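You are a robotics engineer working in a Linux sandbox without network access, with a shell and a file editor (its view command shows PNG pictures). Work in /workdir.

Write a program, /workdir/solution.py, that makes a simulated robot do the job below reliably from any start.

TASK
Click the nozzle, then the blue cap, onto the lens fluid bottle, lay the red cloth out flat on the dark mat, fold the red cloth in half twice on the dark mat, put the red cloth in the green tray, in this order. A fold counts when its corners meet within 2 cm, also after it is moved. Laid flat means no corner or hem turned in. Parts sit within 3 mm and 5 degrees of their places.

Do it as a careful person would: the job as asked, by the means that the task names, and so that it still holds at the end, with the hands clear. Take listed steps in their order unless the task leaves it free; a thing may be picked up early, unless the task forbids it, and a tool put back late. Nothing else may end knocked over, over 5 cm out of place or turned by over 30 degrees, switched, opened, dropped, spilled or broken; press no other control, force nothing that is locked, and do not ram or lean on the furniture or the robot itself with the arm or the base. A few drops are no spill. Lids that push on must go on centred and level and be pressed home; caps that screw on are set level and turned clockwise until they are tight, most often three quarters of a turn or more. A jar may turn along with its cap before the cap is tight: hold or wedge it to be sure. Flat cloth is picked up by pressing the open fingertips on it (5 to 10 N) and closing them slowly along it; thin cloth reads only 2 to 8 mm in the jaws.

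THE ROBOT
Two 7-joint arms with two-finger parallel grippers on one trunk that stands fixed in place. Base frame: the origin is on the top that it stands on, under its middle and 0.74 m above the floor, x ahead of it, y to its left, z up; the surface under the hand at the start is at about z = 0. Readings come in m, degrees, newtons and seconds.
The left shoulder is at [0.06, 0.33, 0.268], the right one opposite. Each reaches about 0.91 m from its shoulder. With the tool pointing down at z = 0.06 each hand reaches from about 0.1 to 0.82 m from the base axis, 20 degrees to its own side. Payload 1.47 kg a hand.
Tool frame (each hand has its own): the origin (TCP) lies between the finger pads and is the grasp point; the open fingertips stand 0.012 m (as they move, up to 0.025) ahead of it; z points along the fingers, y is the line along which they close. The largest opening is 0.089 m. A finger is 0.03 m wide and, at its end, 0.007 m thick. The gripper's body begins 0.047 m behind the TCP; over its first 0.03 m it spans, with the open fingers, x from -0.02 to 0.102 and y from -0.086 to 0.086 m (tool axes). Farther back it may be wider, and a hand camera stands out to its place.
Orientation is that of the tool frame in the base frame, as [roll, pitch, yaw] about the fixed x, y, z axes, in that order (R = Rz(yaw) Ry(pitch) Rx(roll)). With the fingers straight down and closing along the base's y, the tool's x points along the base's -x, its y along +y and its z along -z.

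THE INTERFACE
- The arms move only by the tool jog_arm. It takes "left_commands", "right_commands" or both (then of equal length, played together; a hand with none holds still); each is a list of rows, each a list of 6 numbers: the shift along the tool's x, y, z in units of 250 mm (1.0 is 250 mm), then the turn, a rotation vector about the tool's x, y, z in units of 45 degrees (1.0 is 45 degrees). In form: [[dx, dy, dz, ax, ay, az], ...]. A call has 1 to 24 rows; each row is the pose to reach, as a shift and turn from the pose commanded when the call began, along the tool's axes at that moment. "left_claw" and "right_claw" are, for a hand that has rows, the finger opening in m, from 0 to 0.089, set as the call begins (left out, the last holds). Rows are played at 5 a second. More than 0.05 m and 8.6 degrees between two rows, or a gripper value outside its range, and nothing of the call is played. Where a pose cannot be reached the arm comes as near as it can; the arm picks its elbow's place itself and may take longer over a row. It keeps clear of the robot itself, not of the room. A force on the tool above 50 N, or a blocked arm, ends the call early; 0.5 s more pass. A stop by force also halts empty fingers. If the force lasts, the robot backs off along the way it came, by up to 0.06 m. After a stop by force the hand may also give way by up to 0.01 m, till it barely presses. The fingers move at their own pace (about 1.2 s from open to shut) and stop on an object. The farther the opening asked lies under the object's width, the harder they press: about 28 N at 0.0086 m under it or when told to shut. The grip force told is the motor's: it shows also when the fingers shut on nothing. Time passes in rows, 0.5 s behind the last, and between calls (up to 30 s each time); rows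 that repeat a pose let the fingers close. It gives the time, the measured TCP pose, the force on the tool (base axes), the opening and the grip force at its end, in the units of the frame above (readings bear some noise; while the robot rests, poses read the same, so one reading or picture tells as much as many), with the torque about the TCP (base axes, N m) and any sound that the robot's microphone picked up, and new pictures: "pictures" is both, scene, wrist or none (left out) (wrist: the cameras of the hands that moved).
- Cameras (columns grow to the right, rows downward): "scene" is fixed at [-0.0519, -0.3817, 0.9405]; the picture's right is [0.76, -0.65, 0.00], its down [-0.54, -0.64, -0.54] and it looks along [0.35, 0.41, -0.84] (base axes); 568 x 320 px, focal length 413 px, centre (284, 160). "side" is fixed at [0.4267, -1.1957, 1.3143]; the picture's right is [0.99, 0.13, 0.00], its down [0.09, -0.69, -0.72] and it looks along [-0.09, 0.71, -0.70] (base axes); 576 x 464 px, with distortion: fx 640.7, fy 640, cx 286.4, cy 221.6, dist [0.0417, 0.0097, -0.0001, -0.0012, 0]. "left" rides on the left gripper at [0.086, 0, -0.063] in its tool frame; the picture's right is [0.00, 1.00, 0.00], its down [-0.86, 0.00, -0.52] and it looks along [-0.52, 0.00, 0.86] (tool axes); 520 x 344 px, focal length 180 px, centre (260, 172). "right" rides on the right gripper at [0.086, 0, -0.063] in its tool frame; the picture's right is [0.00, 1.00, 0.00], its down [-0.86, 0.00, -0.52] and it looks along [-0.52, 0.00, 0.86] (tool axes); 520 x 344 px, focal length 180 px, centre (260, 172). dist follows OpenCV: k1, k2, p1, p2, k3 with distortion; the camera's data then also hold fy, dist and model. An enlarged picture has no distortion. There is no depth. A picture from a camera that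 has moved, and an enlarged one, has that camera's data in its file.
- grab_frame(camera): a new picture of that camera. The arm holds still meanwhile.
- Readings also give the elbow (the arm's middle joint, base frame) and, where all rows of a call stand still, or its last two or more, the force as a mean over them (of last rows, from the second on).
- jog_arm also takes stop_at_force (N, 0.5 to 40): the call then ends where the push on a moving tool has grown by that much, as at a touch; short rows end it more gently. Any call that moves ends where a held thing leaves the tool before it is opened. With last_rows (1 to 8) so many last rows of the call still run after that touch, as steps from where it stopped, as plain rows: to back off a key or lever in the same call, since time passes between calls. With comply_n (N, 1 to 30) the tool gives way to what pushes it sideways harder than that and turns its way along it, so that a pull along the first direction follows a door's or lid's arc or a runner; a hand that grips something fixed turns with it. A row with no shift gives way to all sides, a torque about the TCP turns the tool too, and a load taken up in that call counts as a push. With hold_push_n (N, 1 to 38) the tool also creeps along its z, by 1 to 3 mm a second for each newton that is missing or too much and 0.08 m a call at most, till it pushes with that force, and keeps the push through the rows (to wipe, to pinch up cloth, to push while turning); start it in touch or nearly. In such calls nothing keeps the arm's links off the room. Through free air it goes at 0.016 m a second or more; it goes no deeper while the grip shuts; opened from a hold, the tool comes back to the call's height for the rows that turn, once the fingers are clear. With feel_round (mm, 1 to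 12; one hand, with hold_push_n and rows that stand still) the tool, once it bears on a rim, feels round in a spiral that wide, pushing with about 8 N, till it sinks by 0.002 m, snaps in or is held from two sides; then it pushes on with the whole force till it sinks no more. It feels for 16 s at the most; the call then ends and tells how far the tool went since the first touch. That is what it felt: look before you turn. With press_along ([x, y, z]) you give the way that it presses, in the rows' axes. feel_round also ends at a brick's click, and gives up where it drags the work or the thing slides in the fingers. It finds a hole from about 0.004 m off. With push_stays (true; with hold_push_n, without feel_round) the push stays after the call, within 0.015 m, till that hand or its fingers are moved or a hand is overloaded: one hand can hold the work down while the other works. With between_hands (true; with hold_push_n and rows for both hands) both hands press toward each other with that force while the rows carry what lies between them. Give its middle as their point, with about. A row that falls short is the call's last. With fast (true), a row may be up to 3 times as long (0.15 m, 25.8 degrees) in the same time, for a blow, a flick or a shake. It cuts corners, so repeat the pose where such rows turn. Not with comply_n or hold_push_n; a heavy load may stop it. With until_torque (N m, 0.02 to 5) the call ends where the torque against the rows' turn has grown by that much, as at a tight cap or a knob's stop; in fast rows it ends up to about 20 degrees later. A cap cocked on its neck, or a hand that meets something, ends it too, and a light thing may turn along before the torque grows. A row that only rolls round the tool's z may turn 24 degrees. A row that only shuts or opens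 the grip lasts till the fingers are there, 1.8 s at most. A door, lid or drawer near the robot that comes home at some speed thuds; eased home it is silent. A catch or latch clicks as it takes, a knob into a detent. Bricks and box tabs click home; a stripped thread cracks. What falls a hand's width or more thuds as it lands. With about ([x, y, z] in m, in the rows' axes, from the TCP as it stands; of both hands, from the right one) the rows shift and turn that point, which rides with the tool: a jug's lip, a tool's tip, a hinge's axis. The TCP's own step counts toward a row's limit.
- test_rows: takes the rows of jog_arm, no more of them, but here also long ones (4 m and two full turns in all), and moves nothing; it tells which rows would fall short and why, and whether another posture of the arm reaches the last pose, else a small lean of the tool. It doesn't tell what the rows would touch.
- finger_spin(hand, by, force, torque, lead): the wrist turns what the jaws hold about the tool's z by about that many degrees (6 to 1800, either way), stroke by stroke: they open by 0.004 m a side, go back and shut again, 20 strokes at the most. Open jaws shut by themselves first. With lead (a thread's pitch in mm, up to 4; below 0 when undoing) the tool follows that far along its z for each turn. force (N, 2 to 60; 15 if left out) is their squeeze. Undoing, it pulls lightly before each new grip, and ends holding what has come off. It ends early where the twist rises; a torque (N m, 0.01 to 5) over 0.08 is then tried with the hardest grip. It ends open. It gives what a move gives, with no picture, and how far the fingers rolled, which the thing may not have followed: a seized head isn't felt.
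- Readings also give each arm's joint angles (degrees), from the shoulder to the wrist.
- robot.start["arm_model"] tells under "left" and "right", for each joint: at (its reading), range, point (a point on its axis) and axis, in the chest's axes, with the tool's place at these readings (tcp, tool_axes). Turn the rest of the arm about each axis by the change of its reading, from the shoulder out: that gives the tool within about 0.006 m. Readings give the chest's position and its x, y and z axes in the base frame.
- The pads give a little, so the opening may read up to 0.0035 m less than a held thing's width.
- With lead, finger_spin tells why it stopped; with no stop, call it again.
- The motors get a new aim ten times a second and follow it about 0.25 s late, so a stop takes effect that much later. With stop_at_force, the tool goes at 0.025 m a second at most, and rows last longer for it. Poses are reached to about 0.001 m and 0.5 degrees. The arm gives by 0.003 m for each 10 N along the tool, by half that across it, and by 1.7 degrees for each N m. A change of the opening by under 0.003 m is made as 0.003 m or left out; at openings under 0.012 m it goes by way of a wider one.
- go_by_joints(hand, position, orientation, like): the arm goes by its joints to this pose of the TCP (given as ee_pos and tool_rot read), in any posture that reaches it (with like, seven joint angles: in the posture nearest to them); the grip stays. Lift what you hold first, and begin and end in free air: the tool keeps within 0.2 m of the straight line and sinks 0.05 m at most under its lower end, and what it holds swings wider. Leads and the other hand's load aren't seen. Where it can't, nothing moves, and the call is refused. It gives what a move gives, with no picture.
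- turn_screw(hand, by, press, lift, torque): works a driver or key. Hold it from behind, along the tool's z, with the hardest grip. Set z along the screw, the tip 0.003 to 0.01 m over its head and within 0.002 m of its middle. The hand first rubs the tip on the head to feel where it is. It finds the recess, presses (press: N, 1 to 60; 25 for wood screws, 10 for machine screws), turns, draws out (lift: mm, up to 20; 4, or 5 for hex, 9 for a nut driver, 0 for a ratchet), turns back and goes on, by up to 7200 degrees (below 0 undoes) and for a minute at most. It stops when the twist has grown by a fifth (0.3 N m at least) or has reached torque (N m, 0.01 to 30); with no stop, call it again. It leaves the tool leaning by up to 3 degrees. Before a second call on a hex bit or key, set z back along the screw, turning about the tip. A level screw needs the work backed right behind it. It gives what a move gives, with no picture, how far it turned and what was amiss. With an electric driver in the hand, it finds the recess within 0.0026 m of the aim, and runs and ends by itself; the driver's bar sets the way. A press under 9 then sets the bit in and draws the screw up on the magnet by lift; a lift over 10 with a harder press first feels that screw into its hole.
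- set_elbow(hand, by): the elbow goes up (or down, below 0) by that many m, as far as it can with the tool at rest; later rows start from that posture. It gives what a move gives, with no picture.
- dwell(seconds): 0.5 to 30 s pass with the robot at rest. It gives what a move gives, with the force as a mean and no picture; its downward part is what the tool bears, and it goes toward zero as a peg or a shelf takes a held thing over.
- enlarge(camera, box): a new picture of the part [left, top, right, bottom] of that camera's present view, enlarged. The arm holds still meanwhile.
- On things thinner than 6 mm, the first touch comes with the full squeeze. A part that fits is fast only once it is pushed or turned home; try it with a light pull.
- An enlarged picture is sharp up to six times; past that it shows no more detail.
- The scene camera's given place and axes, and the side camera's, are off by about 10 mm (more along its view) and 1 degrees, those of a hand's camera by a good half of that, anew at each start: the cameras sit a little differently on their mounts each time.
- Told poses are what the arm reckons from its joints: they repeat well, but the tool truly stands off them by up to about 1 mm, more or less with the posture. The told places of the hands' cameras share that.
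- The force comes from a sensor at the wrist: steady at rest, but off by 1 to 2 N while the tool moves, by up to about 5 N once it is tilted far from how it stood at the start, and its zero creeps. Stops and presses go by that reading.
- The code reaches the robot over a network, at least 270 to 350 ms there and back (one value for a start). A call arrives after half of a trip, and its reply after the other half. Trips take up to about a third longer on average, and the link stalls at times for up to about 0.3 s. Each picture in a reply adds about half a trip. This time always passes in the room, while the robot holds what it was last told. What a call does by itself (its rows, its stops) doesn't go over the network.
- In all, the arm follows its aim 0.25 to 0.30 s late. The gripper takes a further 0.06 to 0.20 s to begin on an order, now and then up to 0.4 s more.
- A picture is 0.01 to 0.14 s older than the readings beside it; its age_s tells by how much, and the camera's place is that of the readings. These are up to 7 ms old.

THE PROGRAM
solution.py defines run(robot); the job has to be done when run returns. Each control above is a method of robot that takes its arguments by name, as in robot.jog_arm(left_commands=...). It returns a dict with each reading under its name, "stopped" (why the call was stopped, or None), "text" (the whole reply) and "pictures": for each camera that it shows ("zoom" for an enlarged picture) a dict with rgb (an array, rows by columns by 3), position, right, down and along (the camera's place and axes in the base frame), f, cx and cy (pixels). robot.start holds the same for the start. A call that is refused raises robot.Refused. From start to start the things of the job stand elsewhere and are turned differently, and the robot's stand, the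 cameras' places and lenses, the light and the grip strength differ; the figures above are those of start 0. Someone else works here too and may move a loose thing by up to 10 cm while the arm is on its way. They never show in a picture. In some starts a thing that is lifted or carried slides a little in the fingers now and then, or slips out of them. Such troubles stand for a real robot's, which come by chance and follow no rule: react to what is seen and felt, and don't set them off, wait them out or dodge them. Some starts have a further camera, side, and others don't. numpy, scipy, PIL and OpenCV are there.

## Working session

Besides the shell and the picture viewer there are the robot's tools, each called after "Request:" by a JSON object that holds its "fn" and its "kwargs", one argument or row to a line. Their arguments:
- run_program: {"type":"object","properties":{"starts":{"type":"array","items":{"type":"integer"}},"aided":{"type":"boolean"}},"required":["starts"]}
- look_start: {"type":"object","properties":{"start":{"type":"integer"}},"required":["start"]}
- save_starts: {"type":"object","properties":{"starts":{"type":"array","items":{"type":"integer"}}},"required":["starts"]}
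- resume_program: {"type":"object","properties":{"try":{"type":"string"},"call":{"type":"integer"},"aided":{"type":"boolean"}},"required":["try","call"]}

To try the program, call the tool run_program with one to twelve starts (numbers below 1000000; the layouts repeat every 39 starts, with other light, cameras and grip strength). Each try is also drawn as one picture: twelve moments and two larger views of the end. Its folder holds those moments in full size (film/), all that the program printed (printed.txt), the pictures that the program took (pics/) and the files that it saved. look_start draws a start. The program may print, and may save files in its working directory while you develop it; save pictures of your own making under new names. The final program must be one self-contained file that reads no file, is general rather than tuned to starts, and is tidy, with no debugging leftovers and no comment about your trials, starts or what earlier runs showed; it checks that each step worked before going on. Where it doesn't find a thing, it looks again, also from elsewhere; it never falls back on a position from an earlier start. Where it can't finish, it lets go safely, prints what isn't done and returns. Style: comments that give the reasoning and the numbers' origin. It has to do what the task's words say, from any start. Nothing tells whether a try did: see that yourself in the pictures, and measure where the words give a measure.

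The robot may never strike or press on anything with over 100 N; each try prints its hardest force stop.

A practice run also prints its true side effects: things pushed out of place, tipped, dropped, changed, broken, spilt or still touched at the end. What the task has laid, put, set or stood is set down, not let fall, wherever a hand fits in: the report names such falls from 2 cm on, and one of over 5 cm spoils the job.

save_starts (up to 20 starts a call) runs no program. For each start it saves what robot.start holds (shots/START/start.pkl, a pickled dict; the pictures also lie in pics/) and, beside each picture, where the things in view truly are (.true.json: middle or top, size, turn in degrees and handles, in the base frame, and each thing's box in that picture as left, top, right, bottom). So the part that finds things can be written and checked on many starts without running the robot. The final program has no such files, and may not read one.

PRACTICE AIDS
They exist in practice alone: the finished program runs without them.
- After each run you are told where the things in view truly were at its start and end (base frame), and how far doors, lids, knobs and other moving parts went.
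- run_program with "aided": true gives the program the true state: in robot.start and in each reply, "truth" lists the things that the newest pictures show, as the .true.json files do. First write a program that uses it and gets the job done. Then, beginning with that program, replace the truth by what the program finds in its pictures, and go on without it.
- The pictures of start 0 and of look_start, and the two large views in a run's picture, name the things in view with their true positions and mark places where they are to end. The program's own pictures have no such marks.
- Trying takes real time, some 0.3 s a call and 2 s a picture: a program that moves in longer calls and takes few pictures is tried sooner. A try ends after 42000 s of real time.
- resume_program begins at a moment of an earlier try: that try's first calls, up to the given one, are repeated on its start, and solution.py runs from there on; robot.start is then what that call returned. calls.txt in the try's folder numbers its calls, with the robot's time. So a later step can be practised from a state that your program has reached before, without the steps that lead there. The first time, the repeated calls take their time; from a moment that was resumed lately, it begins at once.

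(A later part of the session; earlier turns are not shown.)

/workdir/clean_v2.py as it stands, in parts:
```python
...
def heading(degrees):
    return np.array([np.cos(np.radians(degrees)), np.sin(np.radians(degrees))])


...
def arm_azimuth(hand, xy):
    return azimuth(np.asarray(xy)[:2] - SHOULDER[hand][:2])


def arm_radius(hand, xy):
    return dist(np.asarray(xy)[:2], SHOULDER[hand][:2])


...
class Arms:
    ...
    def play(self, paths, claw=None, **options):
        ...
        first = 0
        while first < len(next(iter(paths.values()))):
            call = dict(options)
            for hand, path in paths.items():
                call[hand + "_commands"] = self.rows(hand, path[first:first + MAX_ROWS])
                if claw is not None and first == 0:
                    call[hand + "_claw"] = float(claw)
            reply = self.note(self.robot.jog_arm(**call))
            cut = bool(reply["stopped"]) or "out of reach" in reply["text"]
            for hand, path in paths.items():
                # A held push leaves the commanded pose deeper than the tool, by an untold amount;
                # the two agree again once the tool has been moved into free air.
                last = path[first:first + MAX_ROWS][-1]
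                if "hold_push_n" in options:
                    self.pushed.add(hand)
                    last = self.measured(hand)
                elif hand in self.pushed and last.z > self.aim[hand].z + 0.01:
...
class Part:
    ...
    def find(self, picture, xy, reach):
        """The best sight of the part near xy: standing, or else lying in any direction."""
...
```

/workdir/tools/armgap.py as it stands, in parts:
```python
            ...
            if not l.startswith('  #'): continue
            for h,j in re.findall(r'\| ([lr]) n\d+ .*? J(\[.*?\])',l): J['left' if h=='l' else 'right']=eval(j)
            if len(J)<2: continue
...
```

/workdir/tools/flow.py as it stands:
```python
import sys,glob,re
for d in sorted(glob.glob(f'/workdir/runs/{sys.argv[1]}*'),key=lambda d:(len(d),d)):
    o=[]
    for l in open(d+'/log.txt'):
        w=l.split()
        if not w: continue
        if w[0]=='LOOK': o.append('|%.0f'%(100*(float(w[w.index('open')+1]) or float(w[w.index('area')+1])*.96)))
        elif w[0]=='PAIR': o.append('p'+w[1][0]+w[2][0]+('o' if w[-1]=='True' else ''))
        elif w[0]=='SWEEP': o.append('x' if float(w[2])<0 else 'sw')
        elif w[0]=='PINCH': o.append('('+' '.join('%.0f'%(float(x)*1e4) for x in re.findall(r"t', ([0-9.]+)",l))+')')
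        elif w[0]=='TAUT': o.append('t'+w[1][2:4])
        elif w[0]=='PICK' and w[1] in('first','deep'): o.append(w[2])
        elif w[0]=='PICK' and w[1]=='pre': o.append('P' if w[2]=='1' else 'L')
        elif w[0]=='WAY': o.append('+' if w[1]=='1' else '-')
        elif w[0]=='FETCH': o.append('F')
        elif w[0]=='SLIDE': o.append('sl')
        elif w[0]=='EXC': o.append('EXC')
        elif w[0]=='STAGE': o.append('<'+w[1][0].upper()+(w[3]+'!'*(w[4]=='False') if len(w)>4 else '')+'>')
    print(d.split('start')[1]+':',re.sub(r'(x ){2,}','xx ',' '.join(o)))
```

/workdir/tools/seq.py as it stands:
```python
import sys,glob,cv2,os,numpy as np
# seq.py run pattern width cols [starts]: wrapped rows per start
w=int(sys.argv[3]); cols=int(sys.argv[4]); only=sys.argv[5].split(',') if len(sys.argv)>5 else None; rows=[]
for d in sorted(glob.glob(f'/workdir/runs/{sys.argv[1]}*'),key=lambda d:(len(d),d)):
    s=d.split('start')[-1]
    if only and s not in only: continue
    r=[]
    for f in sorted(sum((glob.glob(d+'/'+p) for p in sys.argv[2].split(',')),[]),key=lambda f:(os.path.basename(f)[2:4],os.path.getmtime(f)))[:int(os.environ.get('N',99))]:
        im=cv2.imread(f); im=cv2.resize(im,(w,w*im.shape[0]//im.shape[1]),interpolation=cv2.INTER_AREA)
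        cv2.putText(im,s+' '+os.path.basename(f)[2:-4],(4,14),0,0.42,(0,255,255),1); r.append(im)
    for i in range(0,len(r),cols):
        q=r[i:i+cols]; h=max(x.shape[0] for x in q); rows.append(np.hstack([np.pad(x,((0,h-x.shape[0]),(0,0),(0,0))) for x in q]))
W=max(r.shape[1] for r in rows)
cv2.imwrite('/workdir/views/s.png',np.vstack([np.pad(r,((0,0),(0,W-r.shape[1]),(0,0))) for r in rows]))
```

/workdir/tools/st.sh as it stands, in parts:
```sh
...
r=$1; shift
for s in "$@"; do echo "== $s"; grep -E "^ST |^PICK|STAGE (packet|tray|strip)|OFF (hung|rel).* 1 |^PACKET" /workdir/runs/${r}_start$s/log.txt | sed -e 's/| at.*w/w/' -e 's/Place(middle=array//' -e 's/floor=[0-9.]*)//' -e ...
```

```bash
cd /workdir; for f in runs/09[01]_start*/log.txt; do grep -q "STAGE tray" $f || continue; echo $f | cut -d/ -f2; grep "^ST \|STAGE tray\|^PACKET" $f | tail -4 | sed 's/Place(middle=array//; s/floor.*lead=0.0)//' | cut -c1-150; done
```

```text
090_start17
PACKET room -0.001 ([ 0.5139, -0.0856]), course=-90, face=1, tilt=35,  yaw [4] tray 19
ST hung   way   2   6  -8  -0 | u   2   2  -5   2 | z  -1  -0   2  -0 | OI   3 FB   7   0 | ptp  7 spread 16 | at -46 -178 w 26
ST free   way  -1   1   0  -1 | u   0  -4   1   3 | z  -1  -2   3   1 | OI   3 FB  -5  -3 | ptp  7 spread  8 | at -24 -167 w 221
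STAGE tray spread 8 True box [152.2 152.8] miss 3.9
090_start21
PACKET room 0.003 ([ 0.5471, -0.1409]), course=-65, face=1, tilt=35,  yaw [67] tray 0
ST hung   way  -2  11  -5  -5 | u   5   1  -3  -3 | z  -1   2   1  -1 | OI   3 FB   4   8 | ptp  9 spread 17 | at -18 -184 w 28
ST free   way   0   4  -1  -3 | u   7  -2  -3  -2 | z   0  -3   1   1 | OI   6 FB   1   9 | ptp 10 spread 10 | at -16 -167 w 220
STAGE tray spread 10 True box [153.7 154.9] miss 5.4
090_start27
PACKET room -0.001 ([ 0.4942, -0.089 ]), course=-40, face=1, tilt=20,  yaw [4] tray -16
ST hung   way  10  12  -9 -12 | u   2  -2  -3   4 | z  -1   2   2  -2 | OI   5 FB   1  -2 | ptp  7 spread 25 | at -28 -182 w 40
ST free   way   0   4  -1  -4 | u   2  -3  -2   3 | z  -3  -3   4   2 | OI   5 FB  -1  -2 | ptp  6 spread 11 | at  -4 -167 w 220
STAGE tray spread 11 True box [152.8 155.7] miss 5.6
090_start28
PACKET room -0.002 ([ 0.5273, -0.1519]), course=-50, face=1, tilt=35,  yaw [2] tray -0
ST hung   way   5   8  -7  -6 | u   6   2  -7  -2 | z  -4   2   1   2 | OI   5 FB   9   8 | ptp 13 spread 18 | at -18 -182 w 33
ST free   way  -2   3  -2   0 | u   7   1  -5  -3 | z  -3  -6   4   3 | OI   4 FB   6  11 | ptp 13 spread 15 | at  11 -164 w 221
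STAGE tray spread 15 False box [155.1 156.8] miss 7.1
090_start29
PACKET room 0.004 ([ 0.5426, -0.203 ]), course=-65, face=1, tilt=35,  yaw [62] tray 1
ST hung   way   3   5 -10   3 | u   3   2  -8   3 | z  -4   3   1   0 | OI   6 FB  11   0 | ptp 12 spread 18 | at -43 -177 w 32
ST free   way  -2   5  -1  -1 | u   5  -3  -5   3 | z  -1  -1   3  -1 | OI   8 FB   2   2 | ptp  9 spread 11 | at -19 -169 w 221
STAGE tray spread 11 False box [152.8 154.3] miss 6.3
090_start32
PACKET room 0.001 ([ 0.5371, -0.1426]), course=-55, face=1, tilt=35,  yaw [78] tray -1
ST hung   way   2   9  -7  -4 | u   1   2  -2  -1 | z  -3   4  -2   1 | OI   0 FB   4   2 | ptp  4 spread 18 | at -18 -184 w 31
ST free   way  -2   5  -2  -1 | u   3  -4  -1   1 | z   0  -1   1   0 | OI   4 FB  -3   2 | ptp  7 spread 10 | at  -5 -169 w 218
STAGE tray spread 10 True box [152.1 153.1] miss 5.0
090_start35
PACKET room -0.002 ([ 0.5702, -0.0866]), course=-45, face=1, tilt=20,  yaw [4] tray -18
ST hung   way  -1  22 -11 -10 | u   1  11 -13   1 | z  -4  13  -3  -5 | OI   3 FB  24   0 | ptp 24 spread 43 | at -16 -180 w 32
ST free   way  -0   5  -2  -2 | u   2   8 -10  -0 | z  -1  -1   3  -1 | OI   2 FB  18   2 | ptp 18 spread 20 | at   5 -169 w 220
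STAGE tray spread 20 False box [152.  159.3] miss 7.0
091_start20
PACKET room 0.003 ([ 0.491 , -0.0877]), course=-35, face=1, tilt=35,  yaw [53] tray -3
ST hung   way  -1   8  -6  -2 | u   5  -4  -4   3 | z  -2   3   3  -3 | OI   8 FB  -0   3 | ptp 10 spread 14 | at -18 -184 w 29
ST free   way   0   3   1  -4 | u   7  -5  -4   2 | z  -1  -2   2   0 | OI   9 FB  -1   6 | ptp 13 spread 13 | at  16 -168 w 221
STAGE tray spread 13 True box [151.5 154.5] miss 5.5
091_start3
PACKET room -0.001 ([ 0.6033, -0.1833]), course=-65, face=1, tilt=5,  yaw [84] tray -19
ST hung   way   4  10  -7  -8 | u   2   1  -5   2 | z  -0   4  -2  -1 | OI   4 FB   7  -0 | ptp  7 spread 19 | at -18 -183 w 27
ST free   way   0  10  -6  -5 | u   5   4  -8  -1 | z   0   0   0   0 | OI   4 FB  13   5 | ptp 13 spread 20 | at  10 -170 w 220
STAGE tray spread 20 True box [154.8 155.7] miss 5.6
091_start31
PACKET room -0.000 ([ 0.5417, -0.1343]), course=-55, face=1, tilt=35,  yaw [76] tray -2
ST hung   way   3  17 -14  -6 | u   8   2  -8  -3 | z   1   4  -2  -3 | OI   6 FB  10  11 | ptp 16 spread 33 | at -18 -182 w 27
ST free   way   2   6  -4  -5 | u  10  -5  -4  -2 | z  -2  -2   6  -0 | OI   9 FB  -1  12 | ptp 15 spread 17 | at  -4 -168 w 221
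STAGE tray spread 17 True box [153.4 154.2] miss 5.1
091_start33
PACKET room -0.001 ([ 0.5761, -0.0766]), course=-60, face=1, tilt=35,  yaw [76] tray 2
ST hung   way   4   6  -6  -4 | u   9  -3  -8   2 | z  -1   4   1  -3 | OI  11 FB   6   7 | ptp 17 spread 20 | at -19 -184 w 29
ST free   way   1   7  -2  -5 | u  10  -4  -7   2 | z  -1  -2   1   2 | OI  11 FB   3   8 | ptp 17 spread 17 | at   2 -168 w 220
STAGE tray spread 17 False box [156.2 160. ] miss 5.7
091_start34
PACKET room 0.002 ([ 0.5109, -0.0327]), course=-65, face=1, tilt=35,  yaw [62] tray -0
ST hung   way   7  14 -13  -8 | u   6 -11  -2   7 | z  -3   3   0  -1 | OI  13 FB  -8  -1 | ptp 18 spread 28 | at -13 -183 w 29
ST free   way  -1   2   1  -1 | u   5  -8  -1   4 | z  -2  -2   6  -0 | OI   9 FB  -7   1 | ptp 13 spread 14 | at  -8 -168 w 218
STAGE tray spread 14 True box [152.  155.9] miss 7.1
091_start36
PACKET room 0.001 ([ 0.5817, -0.208 ]), course=-60, face=1, tilt=5,  yaw [54] tray -17
ST hung   way   2   6  -7  -0 | u   5   0  -3  -2 | z  -3   2   0   0 | OI   3 FB   3   7 | ptp  8 spread 14 | at -17 -185 w 29
ST free   way  -0   5  -2  -2 | u   6  -0  -3  -3 | z  -0  -0   1  -0 | OI   3 FB   3   9 | ptp  9 spread 10 | at  11 -170 w 220
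STAGE tray spread 10 True box [153.8 154.7] miss 6.3
091_start37
PACKET room -0.003 ([ 0.6022, -0.103 ]), course=-65, face=1, tilt=5,  yaw [87] tray -27
ST hung   way   5   9 -10  -4 | u   9   3 -10  -2 | z  -2   2   2  -2 | OI   7 FB  13  11 | ptp 20 spread 25 | at -16 -188 w 36
ST free   way   2   4  -3  -3 | u   9   2  -7  -4 | z   1  -8   4   4 | OI   5 FB   8  14 | ptp 16 spread 17 | at   3 -162 w 216
STAGE tray spread 17 False box [155.6 158.1] miss 8.7
091_start38
PACKET room -0.002 ([ 0.5851, -0.0701]), course=-50, face=1, tilt=20,  yaw [94] tray -16
ST hung   way   2   8  -5  -5 | u   6   5  -7  -5 | z  -2   2   1  -2 | OI   2 FB  13  11 | ptp 13 spread 18 | at -20 -185 w 28
ST free   way   1   6  -2  -5 | u   7   6  -6  -6 | z  -0  -1   2   1 | OI   0 FB  12  13 | ptp 13 spread 16 | at   8 -168 w 220
STAGE tray spread 16 False box [152.1 159.9] miss 7.6
```

```bash
cd /workdir; python3 tools/flow.py 091 | cut -c1-900; N=24 python3 tools/seq.py 091 'v_*' 190 8 12
```

```text
3: |31 p3h + (19 19) t15 |73 p01 - (19 19) t27 |96 sw |97 sw |98 sw |99 <F> (19 19) |52 <S4> (34) |27 <P20!> (46) |27 <P18!> (27) |27 <P16!> (27) |27 <T20>
12: |30 p3h + (0 21) (0) |29 pN2 - (31 36) t25 |36 p3h + (21 36) t15 |65 p30 - (21 21) t22 |88 pcc + (21 21) t28 |97 sw |95 pcc + (21 21) t24 |94 sw |94 pcc + (21 21) t24 |93 sw |92 pcco + (21 21) t24 |74 sw |75 pcc - (21 21) t26 |95 x sw |67 p30 + (21 21) t27 |94 sw |93 sw |92
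20: |31 p3h + (19 19) t14 |54 p30 + (29 103) t22 |75 p32 - (19 19) t24 |95 sw |95 sw |96 <F> (19 19) |51 <S6> (31) |27 <P27> (29) |27 <P17> (29) |27 <T13>
22: |28 p3h + (29 20) t16 |44 p3N + (20 20) t23 |82 pcc + (20 20) t24 |94 sw |98 <F> (20 24) |51 <S16> (15) (20) (20) (24) |49 <A11> (24) (24) (24) (24) |49 <A17> (24) (29) |28 <P61!> |28 F (11) |40 p12 + (20 29) t25 |42 p23 - (20 20) t24 |92 sw |93 sw |91
30: 
31: |27 pN2 + (48 48) t20 |32 p12 - (21 36) t26 |75 p30 + (21 21) t26 |88 pcc + (21 21) t23 |93 sw |93 sw |95 sw |97 <F> (21 21) |51 <S8> (36) |26 <P17!> (27) |27 <P19!> (27) |27 <T17>
33: |31 p3h + (33 20) t21 |56 p32 - (20 20) t26 |94 sw |97 sw |97 pcc + (24 20) t25 |98 sw |97 <F> (20 20) |51 <S5> (33) |27 <P16!> (29) |27 <P14> (29) |28 <T17!>
34: |29 p3h + (19 16) t21 |55 p32 - (19 19) t23 |90 pcc + (19 19) t26 |96 sw |97 pcc - (19 0) (19) t20 |90 sw |96 sw |97 pcc + (19 19) t27 |96 sw |97 sw |98 <F> (19 19) |51 <S8> (38) |27 <P23!> (29) |27 <P18!> (29) |27 <T14>
35: |31 p3h + (20 24) t12 |53 p30 - (20 20) t28 |86 pcc + (20 20) t27 |97 sw |96 sw |98 <F> (20 20) |51 <S7> (24) (28) |29 <P59!> |29 F (16) |46 p23 + (20 28) t21 |87 pcc - (20 20) t27 |96 sw |97 sw |98 <F> (20 20) |51 <S11> (16) (16) (24) (28) |30 <P63!> |30
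36: |33 p3h + (40 20) t17 |50 p32 - (20 20) t26 |93 sw |95 sw |97 <F> (20 20) |51 <S5> (20) (29) |28 <P25!> (29) |28 <P24!> (29) |26 <P11> (29) |26 <T10>
37: |31 p3h + (32 20) t20 |58 p32 - (20 20) t26 |94 sw |96 sw |96 pcc + (20 20) t26 |88 sw |86 x sw |84 sw |86 sw |87 pcc - (20 20) t28 |95 sw |97 <F> (20 20) |51 <S6> (23) (36) |27 <P17!> (29) |26 <P13> (40) |27 <T17!>
38: |31 p3h + (40 20) t20 |46 p32 - (20 20) t26 |92 sw |96 sw |94 sw |95 sw |96 <F> (20 20) |51 <S3> (20) (32) |26 <P15!> (40) |28 <P21!> (40) |27 <P18!> (28) |27 <P17!> (28) |27 <T16!>
```

View /workdir/views/s.png

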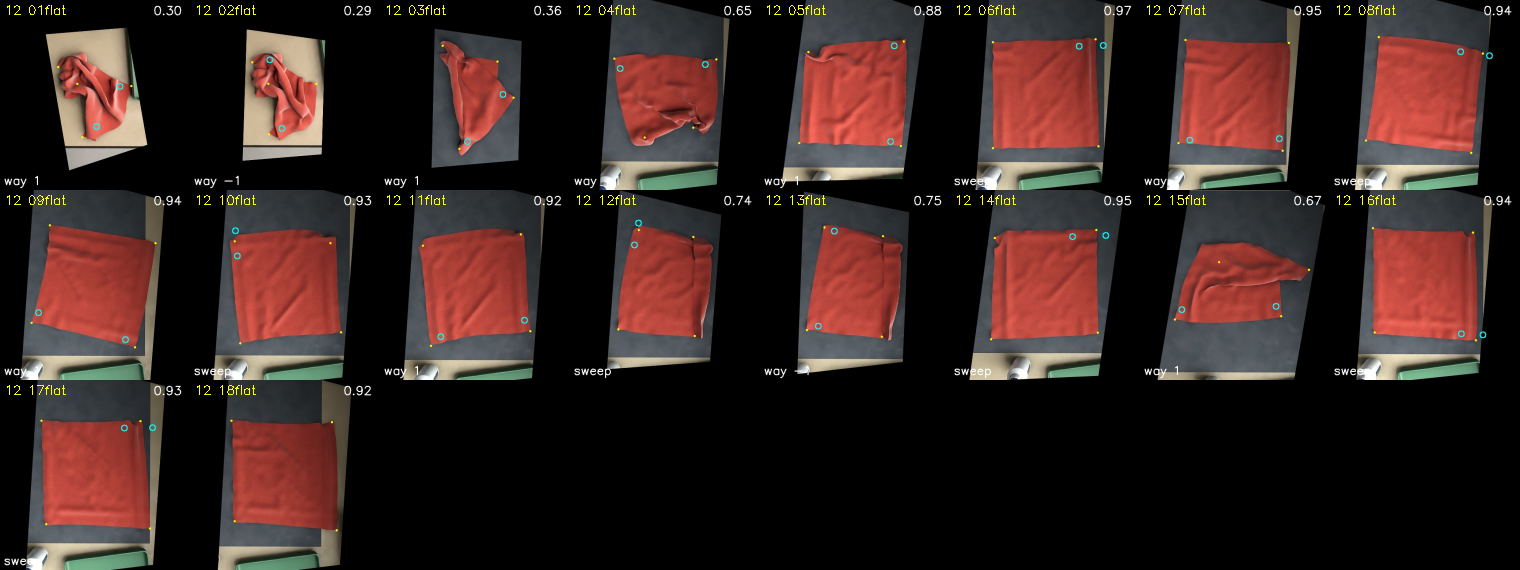

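```bash
cd /workdir; for n in 6 14 17; do sed -n "/^LOOK $n /,/^LOOK $((n+1)) /p" runs/091_start12/log.txt | sed 's/real[0-9]* //; s/the commanded pose.*//; s/ g[0-9.]* / /g' | cut -c1-330 | grep -v "go_by_joints"; echo; done
```

```text
LOOK 6 flat call 283 t 454.1 area 1.005 open 0.97 top 0.013 sides [280. 292. 292. 296.] miss [-0.  3.  3.  5.] d [289, 293, 281, 290, 410, 406] [(1, 93), (2, 99), (3, 94), (0, 101)] hems [279. 289. 286. 292.]
FAULTS [(9, 1, 0.02), (9, 3, 0.98)] angles [101.  99. 104. 100.] on mat True rehung 1
SWEEP room 0.016 right [0.5118 0.2992] [0.5771 0.301 ]
  #287 jog_arm t466.0 {'right_claw': 0.012, 'left_claw': 0.012} | l n5 [0.3162, 0.2943, 0.0493] F[0.1, -0.2, 0.3] w0.0125 J[10, -23, -3, 176, -3, 21, -79] | r n5 [0.5075, 0.2943, 0.0513] F[0.1, -0.3, 0.0] w0.0127 J[67, 62, -22, 61, 28, 40, -50] 
  #288 jog_arm t468.1 {'stop_at_force': 3} | r n9 [0.5076, 0.294, 0.0302] F[-0.2, -0.2, 0.5] w0.0127 J[67, 64, -21, 61, 28, 39, -50] stopped in row 6 (right hand): the force on the tool changed by as much as was asked; 
  #289 jog_arm t470.2 {'stop_at_force': 3} | l n9 [0.3164, 0.2944, 0.0274] F[-0.1, -0.5, 1.5] w0.0125 J[10, -15, -3, 176, -3, 13, -78] stopped in row 6 (left hand): the force on the tool changed by as much as was asked; 
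  #290 jog_arm t471.6 {'hold_push_n': 8} | l n3 [0.3177, 0.2942, 0.0273] F[-1.4, -0.2, 10.4] w0.0125 J[10, -15, -3, 176, -3, 13, -78] 
  #291 jog_arm t472.8 {'hold_push_n': 3} | r n2 [0.5083, 0.2952, 0.0303] F[-1.3, -1.6, 4.3] w0.0127 J[66, 64, -21, 60, 28, 39, -50] 
  #292 jog_arm t475.4 {'hold_push_n': 3} | r n9 [0.5709, 0.2926, 0.0316] F[0.3, -0.3, -0.4] w0.012 J[60, 67, -16, 59, 30, 25, -58] 
  #293 jog_arm t477.4 {} | l n2 [0.3166, 0.2949, 0.0644] F[0.5, -0.3, 0.3] w0.0125 J[10, -28, -3, 176, -3, 26, -78] | r n2 [0.5713, 0.2925, 0.0712] F[0.3, 0.0, -0.8] w0.012 J[61, 63, -18, 61, 29, 28, -57] 
  #294 jog_arm t479.0 {'left_claw': 0.089, 'right_claw': 0.089} | l n4 [0.3087, 0.2946, 0.1997] F[0.1, -0.1, 0.1] w0.0889 J[11, -52, -2, 163, -2, 62, -78] | r n4 [0.5784, 0.2926, 0.1995] F[0.3, -0.2, -1.1] w0.0889 J[61, 53, -19, 58, 25, 38, -54] 
LOOK 7 flat call 299 t 486.9 area 0.989 open 0.95 top 0.01 sides [287. 282. 288. 294.] miss [ 7. -3.  4.  4.] d [286, 295, 283, 283, 408, 403] [(1, 101), (2, 100), (3, 86), (0, 102)] hems [280. 282. 282. 293.]

LOOK 14 flat call 448 t 785.0 area 0.991 open 0.95 top 0.013 sides [275. 297. 295. 288.] miss [ 2. 12.  5.  5.] d [277, 279, 281, 293, 415, 383] [(3, 92), (2, 85), (None, 148), (1, 85), (None, 160), (0, 82)] hems [277. 279. 292. 280.]
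FAULTS [(29, 1, 0.02), (29, 3, 0.98)] angles [96. 90. 89. 98.] on mat True rehung 1
SWEEP room -0.021 left [0.2692 0.2979] [0.1789 0.2958]
SMOOTH room -0.011 right [0.2592 0.2977] [-0.9997 -0.0236]
SWEEP room 0.014 left [0.4165 0.3014] [0.5068 0.3035]
  #452 jog_arm t796.3 {'left_claw': 0.012, 'right_claw': 0.012} | l n5 [0.4159, 0.3018, 0.0498] F[0.0, -0.3, 0.5] w0.012 J[19, 0, -15, 152, -1, 28, -83] | r n5 [0.2483, 0.261, 0.0489] F[-0.1, -0.2, -0.7] w0.012 J[107, 42, -39, 103, 44, 35, -48] 
  #453 jog_arm t798.4 {'stop_at_force': 3} | l n9 [0.4156, 0.3019, 0.0262] F[0.0, -0.1, 1.6] w0.012 J[19, 4, -14, 152, 2, 24, -85] stopped in row 7 (left hand): the force on the tool changed by as much as was asked; 
  #454 jog_arm t800.4 {'stop_at_force': 3} | r n9 [0.248, 0.2613, 0.029] F[-0.1, -0.5, 0.2] w0.012 J[105, 44, -36, 103, 45, 32, -48] stopped in row 6 (right hand): the force on the tool changed by as much as was asked; 
  #455 jog_arm t801.8 {'hold_push_n': 8} | r n3 [0.2491, 0.2626, 0.0288] F[-0.8, -3.0, 8.0] w0.012 J[105, 44, -36, 102, 45, 32, -48] 
  #456 jog_arm t803.0 {'hold_push_n': 3} | l n2 [0.4158, 0.3019, 0.0261] F[0.1, -0.1, 3.2] w0.012 J[19, 4, -14, 152, 2, 23, -85] 
  #457 jog_arm t806.4 {'hold_push_n': 3} | l n13 [0.5068, 0.3041, 0.0261] F[-0.8, -0.4, 1.6] w0.012 J[16, 17, -12, 134, 7, 30, -91] 
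  #458 jog_arm t807.9 {} | l n3 [0.5065, 0.3035, 0.0655] F[-0.5, -0.4, 0.5] w0.012 J[16, 12, -13, 133, 4, 36, -89] | r n3 [0.2488, 0.2624, 0.0638] F[1.0, 0.0, -0.5] w0.0117 J[107, 40, -39, 103, 41, 36, -46] 
  #459 jog_arm t809.5 {'left_claw': 0.089, 'right_claw': 0.089} | l n4 [0.5105, 0.3038, 0.2004] F[0.3, -0.2, 0.4] w0.0889 J[16, -2, -13, 124, -1, 58, -85] | r n4 [0.2441, 0.2609, 0.1993] F[-0.1, 0.0, -0.4] w0.0884 J[114, 28, -49, 99, 28, 50, -37] 
LOOK 15 flat call 464 t 817.5 area 0.686 open 0.67 top 0.022 sides [366. 221. 366. 221.] miss [67. 68. 10. 77.] d [198, 247, 148, 291, 391, 225] [(3, 93), (None, 135), (2, 73), (None, 111), (0, 86)] hems [302. 212. 388.   4.]

LOOK 17 flat call 505 t 892.4 area 0.971 open 0.93 top 0.013 sides [274. 277. 294. 294.] miss [ 3. -1.  3.  4.] d [285, 284, 271, 295, 419, 382] [(0, 89), (3, 68), (None, 168), (2, 80), (1, 98)] hems [270. 286. 286. 293.]
FAULTS [(16, 1, 0.02), (16, 3, 0.98)] angles [ 80.  89. 102.  95.] on mat True rehung 0
SWEEP room 0.012 right [0.5099 0.2982] [0.5872 0.2988]
  #509 jog_arm t903.7 {'right_claw': 0.012, 'left_claw': 0.012} | l n5 [0.3258, 0.2981, 0.0501] F[0.1, -0.2, 0.4] w0.0117 J[8, -22, -2, 178, -3, 15, -81] | r n5 [0.5053, 0.2914, 0.0492] F[0.5, -0.4, 0.2] w0.0117 J[66, 61, -20, 63, 25, 40, -48] 
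  #510 jog_arm t905.8 {'stop_at_force': 3} | r n9 [0.5057, 0.2916, 0.0306] F[0.2, -0.3, 0.7] w0.0117 J[67, 63, -21, 62, 28, 38, -50] stopped in row 6 (right hand): the force on the tool changed by as much as was asked; 
  #511 jog_arm t907.9 {'stop_at_force': 3} | l n9 [0.3265, 0.2981, 0.0277] F[0.1, 0.0, 1.1] w0.0117 J[8, -14, -2, 178, -4, 6, -80] stopped in row 6 (left hand): the force on the tool changed by as much as was asked; 
  #512 jog_arm t909.3 {'hold_push_n': 8} | l n3 [0.3273, 0.2985, 0.0275] F[0.2, -0.4, 4.0] w0.0117 J[8, -14, -2, 178, -4, 6, -80] 
  #513 jog_arm t910.5 {'hold_push_n': 3} | r n2 [0.5055, 0.2917, 0.0304] F[-0.2, -1.2, 2.6] w0.0117 J[67, 63, -21, 62, 28, 38, -50] 
  #514 jog_arm t913.6 {'hold_push_n': 3} | r n11 [0.5812, 0.2898, 0.0332] F[0.3, -0.5, 0.2] w0.0117 J[59, 67, -15, 60, 31, 22, -58] 
  #515 jog_arm t915.1 {} | l n3 [0.3255, 0.2981, 0.0651] F[0.0, 0.1, 0.5] w0.0117 J[8, -28, -3, 178, -3, 20, -80] | r n3 [0.5807, 0.2901, 0.0719] F[0.1, -0.3, -0.7] w0.0117 J[60, 63, -16, 62, 30, 25, -57] 
  #516 jog_arm t916.7 {'left_claw': 0.089, 'right_claw': 0.089} | l n4 [0.3181, 0.298, 0.1998] F[0.0, 0.1, 0.5] w0.0863 J[10, -54, -2, 165, -3, 58, -80] | r n4 [0.5886, 0.2893, 0.1995] F[0.3, -0.2, -0.7] w0.0889 J[60, 53, -19, 59, 25, 35, -54] 
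LOOK 18 flat call 521 t 924.6 area 0.962 open 0.92 top 0.013 sides [285. 271. 289. 289.] miss [ 7. -0.  3.  3.] d [280, 275, 275, 296, 416, 380] [(0, 93), (3, 82), (2, 82), (1, 98)] hems [275. 277. 282. 295.]
```

```bash
cd /workdir; for s in 34 33 37 12; do echo == $s; grep "^LOOK.* flat \|^FAULTS\|^SKEW\|^PAIR\|^SWEEP\|^SMOOTH" runs/091_start$s/log.txt | sed -E 's/call [0-9]+ t [0-9.]+ //; s/top [0-9.]+ //; s/\[\((None|[0-9]), .*\)\] hems/hems/; s/angles \[[^]]*\]//; s/sides \[[^]]*\] //' | sed -n '5,30p' | cut -c1-140; done
```

```text
== 34
LOOK 3 flat area 0.950 open 0.9 miss [5. 4. 8. 7.] d [289, 265, 266, 292, 393, 392] hems [262. 267. 295. 285.]
FAULTS [(11, 0, 0.5), (23, 0, 0.98), (24, 1, 0.02), (37, 1, 0.98), (23, 2, 0.02), (11, 2, 0.5), (37, 3, 0.02), (24, 3, 0.98)]  on mat True r
PAIR c3 c0 0.29 worth 7.18 over False
LOOK 4 flat area 1.006 open 0.96 miss [9. 5. 4. 5.] d [290, 271, 289, 292, 412, 395] hems [268. 289. 292. 285.]
FAULTS [(20, 1, 0.02), (20, 3, 0.98)]  on mat True rehung 1
SWEEP room 0.002 left [0.5133 0.4316] [0.5903 0.4261]
LOOK 5 flat area 1.020 open 0.97 miss [2. 5. 4. 3.] d [289, 288, 288, 291, 410, 408] hems [285. 289. 291. 287.]
FAULTS []  on mat False rehung 1
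PAIR c0 c1 0.28 worth 6.55 over False
LOOK 6 flat area 0.935 open 0.9 miss [ 9. 17.  6.  8.] d [261, 253, 274, 296, 389, 376] hems [285. 227. 273. 295.]
FAULTS [(60, 0, 0.98), (23, 1, 0.02), (9, 1, 0.5), (16, 1, 0.98), (60, 2, 0.02), (16, 3, 0.02), (9, 3, 0.5), (23, 3, 0.98)]  on mat True reh
SWEEP room 0.004 left [0.2413 0.3191] [0.2473 0.451 ]
LOOK 7 flat area 1.009 open 0.96 miss [3. 4. 7. 4.] d [296, 278, 278, 293, 406, 403] hems [293. 282. 276. 292.]
FAULTS [(11, 1, 0.98), (11, 3, 0.02)]  on mat True rehung 2
SWEEP room 0.020 left [0.2481 0.1678] [0.1858 0.1745]
LOOK 8 flat area 1.017 open 0.97 miss [3. 3. 3. 3.] d [294, 277, 292, 292, 411, 406] hems [291. 279. 294. 290.]
FAULTS []  on mat True rehung 2
SKEW [0.4107 0.4056]
PAIR c3 c0 0.29 worth 6.58 over False
LOOK 9 flat area 1.007 open 0.96 miss [7. 2. 2. 4.] d [282, 283, 290, 289, 402, 407] hems [280. 286. 290. 286.]
FAULTS [(9, 1, 0.02), (9, 3, 0.98)]  on mat True rehung 3
SWEEP room 0.015 left [0.5099 0.431 ] [0.5743 0.4313]
LOOK 10 flat area 1.005 open 0.97 miss [2. 4. 2. 3.] d [287, 283, 289, 290, 409, 404] hems [284. 286. 290. 288.]
FAULTS []  on mat True rehung 3
SKEW [0.4105 0.401 ]
SWEEP room 0.020 right [0.5292 0.1807] [0.5365 0.1729]
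== 33
LOOK 3 flat area 0.983 open 0.94 miss [8. 4. 7. 3.] d [287, 278, 292, 273, 411, 388] hems [277. 289. 275. 289.]
FAULTS [(10, 1, 0.02), (12, 1, 0.98), (12, 3, 0.02), (10, 3, 0.98)]  on mat True rehung 0
SWEEP room 0.016 left [0.2785 0.099 ] [0.2119 0.1049]
LOOK 4 flat area 1.010 open 0.97 miss [8. 1. 2. 2.] d [286, 279, 293, 295, 415, 400] hems [277. 291. 295. 286.]
FAULTS [(9, 1, 0.02), (9, 3, 0.98)]  on mat True rehung 0
SWEEP room 0.014 right [0.481  0.3389] [0.5396 0.3339]
LOOK 5 flat area 1.008 open 0.97 miss [10. -0.  1.  2.] d [291, 279, 291, 291, 417, 398] hems [279. 289. 294. 290.]
FAULTS [(18, 0, 0.02), (18, 2, 0.98)]  on mat True rehung 0
PAIR c3 c0 0.29 worth 6.89 over False
LOOK 6 flat area 1.027 open 0.98 miss [6. 0. 4. 6.] d [294, 280, 294, 293, 419, 401] hems [277. 295. 291. 290.]
FAULTS [(10, 1, 0.02), (10, 3, 0.98)]  on mat True rehung 1
SWEEP room 0.012 left [0.5508 0.3665] [0.6124 0.3636]
LOOK 7 flat area 1.020 open 0.97 miss [-1.  7.  4.  4.] d [296, 286, 293, 288, 412, 409] hems [284. 291. 289. 292.]
FAULTS []  on mat True rehung 1
SKEW [0.4095 0.4082]
== 37
LOOK 3 flat area 0.978 open 0.94 miss [6. 0. 6. 0.] d [285, 280, 292, 281, 411, 394] hems [276. 290. 280. 283.]
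FAULTS [(11, 1, 0.02), (8, 1, 0.98), (8, 3, 0.02), (11, 3, 0.98)]  on mat True rehung 0
SWEEP room 0.019 left [0.2806 0.0855] [0.2165 0.0856]
LOOK 4 flat area 0.998 open 0.96 miss [ 7. -1.  4.  1.] d [285, 280, 294, 295, 413, 403] hems [276. 293. 293. 284.]
FAULTS [(10, 1, 0.02), (10, 3, 0.98)]  on mat True rehung 0
SWEEP room 0.011 left [0.4765 0.3378] [0.539 0.336]
LOOK 5 flat area 0.994 open 0.96 miss [-1.  2.  3.  0.] d [288, 290, 292, 291, 412, 410] hems [288. 289. 290. 285.]
FAULTS []  on mat True rehung 0
SKEW [0.4068 0.4077]
PAIR c3 c0 0.29 worth 7.02 over False
LOOK 6 flat area 0.916 open 0.88 miss [ 0.  2.  5. -8.] d [273, 284, 296, 274, 400, 398] hems [280. 293. 260. 285.]
FAULTS [(14, 1, 0.02), (30, 1, 0.5), (16, 1, 0.98), (16, 3, 0.02), (30, 3, 0.5), (14, 3, 0.98)]  on mat True rehung 1
SWEEP room 0.020 left [0.4905 0.1816] [0.5971 0.1865]
LOOK 7 flat area 0.901 open 0.86 miss [ 1.  3. 11. -9.] d [257, 278, 292, 277, 384, 396] hems [274. 289. 263. 272.]
FAULTS [(18, 0, 0.98), (23, 1, 0.02), (23, 1, 0.5), (14, 1, 0.98), (18, 2, 0.02), (14, 3, 0.02), (23, 3, 0.5), (23, 3, 0.98)]  on mat True r
SWEEP room -0.011 right [0.3143 0.0848] [0.3098 0.0185]
SMOOTH room -0.016 left [0.3136 0.0748] [-0.0673 -0.9977]
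SWEEP room 0.005 right [0.3448 0.051 ] [0.2622 0.0475]
LOOK 8 flat area 0.887 open 0.84 miss [ 3.  3.  6. -8.] d [260, 284, 293, 262, 383, 393] hems [278. 292. 251. 274.]
FAULTS [(21, 1, 0.02), (30, 1, 0.5), (29, 1, 0.98), (29, 3, 0.02), (30, 3, 0.5), (21, 3, 0.98)]  on mat True rehung 1
SWEEP room 0.009 left [0.3683 0.3012] [0.2745 0.3   ]
LOOK 9 flat area 0.899 open 0.86 miss [ 3.  1.  4. -8.] d [268, 287, 292, 263, 387, 397] hems [282. 291. 254. 282.]
FAULTS [(14, 1, 0.02), (26, 1, 0.5), (29, 1, 0.98), (29, 3, 0.02), (26, 3, 0.5), (14, 3, 0.98)]  on mat True rehung 1
SWEEP room 0.018 left [0.3525 0.2998] [0.2698 0.2963]
LOOK 10 flat area 0.907 open 0.87 miss [ 4.  7.  3. -9.] d [259, 286, 294, 274, 386, 400] hems [280. 292. 258. 274.]
FAULTS [(20, 1, 0.02), (25, 1, 0.5), (18, 1, 0.98), (18, 3, 0.02), (25, 3, 0.5), (20, 3, 0.98)]  on mat True rehung 1
== 12
LOOK 3 flat area 0.376 open 0.36 miss [85. 11.  4. 93.] d [157, 261, 204, 241, 286, 108] hems [ 21. 316.  89. 272.]
PAIR 3 h 0.2 worth 2.84 over False
LOOK 4 flat area 0.675 open 0.65 miss [23.  8. 37. 48.] d [231, 136, 197, 279, 287, 290] hems [278. 239. 209. 193.]
PAIR 3 0 0.28 worth 3.61 over False
LOOK 5 flat area 0.922 open 0.88 miss [ 4. 15.  2.  7.] d [278, 287, 263, 250, 399, 361] hems [278. 242. 277. 291.]
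FAULTS [(10, 0, 0.5), (43, 0, 0.98), (58, 1, 0.02), (9, 1, 0.5), (12, 1, 0.98), (43, 2, 0.02), (10, 2, 0.5), (12, 3, 0.02), (9, 3, 0.5), (58
PAIR c3 c0 0.29 worth 6.90 over False
LOOK 6 flat area 1.005 open 0.97 miss [-0.  3.  3.  5.] d [289, 293, 281, 290, 410, 406] hems [279. 289. 286. 292.]
FAULTS [(9, 1, 0.02), (9, 3, 0.98)]  on mat True rehung 1
SWEEP room 0.016 right [0.5118 0.2992] [0.5771 0.301 ]
LOOK 7 flat area 0.989 open 0.95 miss [ 7. -3.  4.  4.] d [286, 295, 283, 283, 408, 403] hems [280. 282. 282. 293.]
FAULTS []  on mat False rehung 1
PAIR c2 c3 0.28 worth 6.63 over False
LOOK 8 flat area 0.984 open 0.94 miss [11.  7.  2.  4.] d [274, 289, 285, 290, 406, 399] hems [283. 282. 288. 272.]
FAULTS [(13, 0, 0.02), (23, 1, 0.02), (9, 1, 0.5), (13, 2, 0.98), (9, 3, 0.5), (23, 3, 0.98)]  on mat True rehung 2
SWEEP room 0.009 right [0.5016 0.2926] [0.5807 0.2817]
LOOK 9 flat area 0.986 open 0.94 miss [ 5.  1. -0.  8.] d [290, 293, 272, 291, 407, 403] hems [292. 268. 289. 287.]
FAULTS [(17, 0, 0.98), (17, 2, 0.02)]  on mat False rehung 2
PAIR c2 c3 0.29 worth 6.91 over False
LOOK 10 flat area 0.969 open 0.93 miss [24. 16.  3.  1.] d [262, 279, 278, 246, 369, 383] hems [287. 279. 275. 260.]
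FAULTS [(28, 0, 0.02), (70, 1, 0.02), (12, 1, 0.98), (28, 2, 0.98), (12, 3, 0.02), (70, 3, 0.98)]  on mat True rehung 3
SWEEP room 0.015 left [0.2731 0.2548] [0.2672 0.324 ]
LOOK 11 flat area 0.960 open 0.92 miss [21. 12.  2. -1.] d [270, 275, 275, 266, 392, 376] hems [272. 289. 272. 267.]
FAULTS [(21, 0, 0.02), (55, 1, 0.02), (10, 1, 0.5), (13, 1, 0.98), (21, 2, 0.98), (13, 3, 0.02), (10, 3, 0.5), (55, 3, 0.98)]  on mat True r
PAIR c2 c3 0.28 worth 6.43 over True
LOOK 12 flat area 0.778 open 0.74 miss [13. 13. 10.  0.] d [278, 150, 271, 210, 326, 328] hems [205. 290. 232. 256.]
```

```bash
cd /workdir; cat > /tmp/j7.py <<'EOF'
import glob,re,sys
sys.path.insert(0,'/workdir')
exec(open('clean_v2.py').read())
seen=set()
for f in sorted(glob.glob('runs/09[01]_start*/log.txt')):
    run=f.split('/')[1]; T=open(f).read()
    for m in re.finditer(r'PACKET room (\S+) Place\(middle=array\(\[(.*?)\]\), course=(-?\d+), face=(-?\d), tilt=(\d+), floor=0.0,.*?yaw \[(-?\d+)',T):
        if m[4]!='-1': continue
        seg=T[m.end():]; seg=seg[:seg.find('LOOK')]
        L=seg.split('\n'); k=[i for i,l in enumerate(L) if "'left_claw': 0.022" in l]
        if not k: continue
        J=re.search(r'J(\[.*?\])',L[k[0]])[1]; p=eval(re.search(r'n\d+ (\[.*?\])',L[k[0]])[1]); J2=re.search(r'J(\[.*?\])',L[k[0]+1])[1]
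        key=(run,m[3],round(int(m[6])/40))
        if key in seen: continue
        seen.add(key); c=int(m[3]); front=heading(c+45); fl=np.array(p[:2])+front*.247*np.sin(np.radians(int(m[5])))
        print(run,'c',c,'tilt',m[5],'gy',m[6],'yaw',c-45,'r %.2f az %.0f'%(arm_radius('left',p),arm_azimuth('left',p)),'flange r %.2f az %.0f'%(arm_radius('left',fl),arm_azimuth('left',fl)),J,J2,'SHORT' if 'out of reach' in seg else '')
for f in sorted(glob.glob('runs/0[789]*_start*/log.txt')):
    T=open(f).read()
    for m in re.finditer(r'FOLD1 \d+ \[.*?\] (-?\d+)',T):
        seg=T[m.end():]; e=re.search(r'STAGE strip spread (\d+) (\w+).*miss (\S+)',seg)
        if not e: continue
        P=re.findall(r"PINCH \[\('left', ([0-9.]+), ([0-9.]+)\), \('right', ([0-9.]+), ([0-9.]+)",seg[:e.start()])
        if P and (min(float(P[-1][1]),float(P[-1][3]))<20 or max(float(P[-1][0]),float(P[-1][2]))>.0023 or int(e[1])>12): print(f[5:16],m[1],P[-1],e.groups())
EOF
python3 /tmp/j7.py | sed 's/, / /g'; cat tools/dry6.py
```

```text
090_start17 c 115 tilt 35 gy 39 yaw 70 r 0.32 az -22 flange r 0.18 az -23 [-91 59 90 167 -105 49 157] [-98 63 109 166 -76 60 143] 
090_start21 c 115 tilt 35 gy 37 yaw 70 r 0.34 az -24 flange r 0.20 az -27 [88 28 -66 175 -25 -48 127] [93 -13 -48 156 118 -22 -11] 
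090_start27 c 110 tilt 35 gy 36 yaw 65 r 0.33 az -20 flange r 0.19 az -16 [-95 66 83 166 -115 47 149] [-104 66 104 167 -83 54 134] 
090_start28 c 130 tilt 35 gy 45 yaw 85 r 0.27 az -44 flange r 0.18 az -72 [9 -19 48 173 -36 17 176] [37 -34 31 173 -13 37 159] 
090_start28 c 130 tilt 35 gy 3 yaw 85 r 0.27 az -44 flange r 0.19 az -72 [173 54 -84 168 68 32 107] [175 51 -85 169 64 32 112] SHORT
090_start29 c 115 tilt 35 gy 37 yaw 70 r 0.37 az -33 flange r 0.23 az -41 [105 27 -68 171 -17 -36 134] [177 21 -142 175 -25 -9 131] SHORT
090_start29 c 115 tilt 35 gy 4 yaw 70 r 0.37 az -33 flange r 0.23 az -41 [137 49 -76 157 132 24 17] [165 23 -104 163 97 1 37] 
090_start30 c 120 tilt 35 gy 38 yaw 75 r 0.25 az -38 flange r 0.13 az -64 [44 -16 0 173 -34 27 149] [54 -32 -2 171 -21 49 142] 
090_start32 c 125 tilt 35 gy 36 yaw 80 r 0.31 az -35 flange r 0.19 az -54 [151 32 -79 167 84 7 72] [175 54 -108 170 54 39 94] 
090_start34 c 115 tilt 35 gy 46 yaw 70 r 0.29 az -6 flange r 0.15 az 7 [46 -17 -56 173 -21 9 81] [33 -38 -43 172 -26 36 86] 
090_start34 c 115 tilt 35 gy 7 yaw 70 r 0.29 az -6 flange r 0.15 az 7 [46 -18 -56 173 -22 11 82] [34 -38 -45 171 -27 37 86] 
090_start35 c 110 tilt 35 gy 37 yaw 65 r 0.40 az -16 flange r 0.26 az -11 [60 30 -59 161 -46 -47 125] [100 11 -105 166 -60 -30 127] SHORT
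090_start35 c 110 tilt 35 gy 4 yaw 65 r 0.40 az -16 flange r 0.26 az -11 [58 29 -57 162 -44 -47 122] [99 11 -104 167 -57 -31 124] SHORT
091_start20 c 105 tilt 35 gy 37 yaw 60 r 0.35 az -16 flange r 0.21 az -7 [-118 -33 116 168 -49 -56 118] [-85 -22 72 161 -93 -40 152] SHORT
091_start20 c 105 tilt 35 gy -123 yaw 60 r 0.35 az -16 flange r 0.22 az -7 [-74 19 77 153 -176 8 53] [-115 11 114 150 -154 -14 33] 
091_start22 c 130 tilt 35 gy 47 yaw 85 r 0.23 az -25 flange r 0.11 az -51 [42 -18 -13 172 -29 34 140] [48 -33 -12 169 -22 55 137] 
091_start3 c 135 tilt 35 gy 36 yaw 90 r 0.38 az -41 flange r 0.29 az -59 [130 32 -62 162 36 -10 129] [163 39 -90 164 42 8 125] 
091_start3 c 135 tilt 35 gy 86 yaw 90 r 0.38 az -41 flange r 0.29 az -59 [130 32 -62 162 36 -10 128] [164 39 -91 165 43 8 124] 
091_start31 c 125 tilt 35 gy 36 yaw 80 r 0.31 az -34 flange r 0.18 az -52 [-22 -15 54 170 -60 2 174] [29 -30 17 174 -20 26 141] 
091_start31 c 125 tilt 35 gy -103 yaw 80 r 0.31 az -34 flange r 0.19 az -52 [37 -8 -7 166 -82 14 10] [52 -29 -12 172 -45 32 -22] 
091_start33 c 120 tilt 35 gy 38 yaw 75 r 0.33 az -16 flange r 0.19 az -17 [-98 80 84 168 -117 66 151] [-99 82 104 167 -89 75 146] 
091_start33 c 120 tilt 35 gy -108 yaw 75 r 0.33 az -16 flange r 0.19 az -17 [20 2 -6 150 -169 -2 78] [132 8 -122 145 -160 -24 68] 
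091_start34 c 115 tilt 35 gy 29 yaw 70 r 0.29 az -6 flange r 0.15 az 7 [46 -17 -58 174 -26 6 84] [35 -39 -46 171 -29 37 88] 
091_start34 c 115 tilt 35 gy -116 yaw 70 r 0.29 az -6 flange r 0.15 az 7 [45 -17 -56 174 -23 7 -98] [33 -38 -44 171 -26 37 -94] 
091_start35 c 110 tilt 35 gy 36 yaw 65 r 0.40 az -16 flange r 0.26 az -11 [61 32 -60 161 -47 -50 126] [96 13 -101 166 -60 -33 128] SHORT
091_start36 c 105 tilt 35 gy 37 yaw 60 r 0.46 az -25 flange r 0.31 az -22 [51 24 -36 153 -35 -33 118] [54 4 -40 160 -34 -20 111] 
091_start36 c 105 tilt 35 gy -129 yaw 60 r 0.46 az -25 flange r 0.32 az -23 [-16 20 34 134 -162 5 54] [-37 10 54 137 -157 -3 51] 
091_start37 c 140 tilt 35 gy 37 yaw 95 r 0.30 az -41 flange r 0.22 az -69 [162 41 -71 170 68 6 121] [176 44 -82 172 53 15 135] SHORT
091_start37 c 140 tilt 35 gy -87 yaw 95 r 0.30 az -41 flange r 0.22 az -69 [47 -8 3 168 -88 27 48] [59 -27 1 172 -56 37 21] 
091_start38 c 145 tilt 35 gy 37 yaw 100 r 0.28 az -45 flange r 0.23 az -75 [173 49 -74 170 62 16 137] [175 42 -79 173 41 11 155] SHORT
091_start38 c 145 tilt 35 gy -84 yaw 100 r 0.29 az -45 flange r 0.23 az -75 [46 -9 14 168 -79 31 52] [58 -28 11 173 -51 38 30] 
075_start1/ 180 ('0.0019' '28.1' '0.0019' '27.6') ('29' 'True' '17.1')
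075_start16 90 ('0.0025' '3.9' '0.0019' '28.1') ('11' 'True' '11.0')
075_start19 94 ('0.0024' '3.9' '0.0019' '28.0') ('13' 'True' '8.9')
075_start2/ 88 ('0.0021' '27.8' '0.0021' '27.6') ('21' 'True' '5.9')
075_start7/ 94 ('0.0021' '27.8' '0.0021' '28.0') ('17' 'True' '2.3')
080_start1/ 178 ('0.0019' '27.8' '0.0024' '3.0') ('21' 'False' '14.4')
080_start10 90 ('0.0019' '28.0' '0.0019' '27.9') ('22' 'True' '11.0')
080_start7/ 176 ('0.0021' '28.1' '0.0021' '27.6') ('17' 'True' '6.4')
082_start12 178 ('0.0021' '27.5' '0.0021' '28.2') ('20' 'True' '6.4')
082_start2/ 92 ('0.0021' '27.9' '0.0021' '28.1') ('20' 'True' '5.6')
082_start23 86 ('0.0022' '27.7' '0.0022' '28.4') ('19' 'True' '14.9')
090_start35 88 ('0.002' '27.9' '0.002' '28.3') ('33' 'False' '12.4')
091_start22 180 ('0.002' '28.1' '0.0024' '5.6') ('16' 'True' '16.3')
import sys
exec(open('/workdir/tools/dry.py').read().split("if __name__")[0])
def show(p,grip): return 'm%s c%d f%d t%d l%.2f y%d r%s'%(p.middle.round(2),p.course,p.face,p.tilt,p.lead,[*grip.values()][0].yaw,out[-1].split()[2])
for st in range(39):
    b=Dry(st); fo=Folder(b); out.clear(); t0=time.time(); row=[]
    if len(sys.argv)>1: b.parking['right']=Pose(eval(sys.argv[1]),0.30,0)
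    ridge,end=fo.strip_places()[0]
    try:
        grip,p=fo.plan_packet([{'left':astride('left',end,ridge-90)}],fo.next_places()); xy=p.middle+heading(p.course)*0.088; row.append(show(p,grip)+' %.0fs'%(time.time()-t0))
        for h,pl in (('left',fo.places_on_mat()),('right',fo.places_in_tray())):
            grip,q=fo.plan_packet([{h:b.room.off_wall(h,astride(h,xy,azimuth(p.front)+t))} for t in (90,-90)],pl); row.append(show(q,grip).split(']')[1])
    except Setback: row.append('NO')
    print(st,' | '.join(row),'%.0fs'%(time.time()-t0),flush=True)
```

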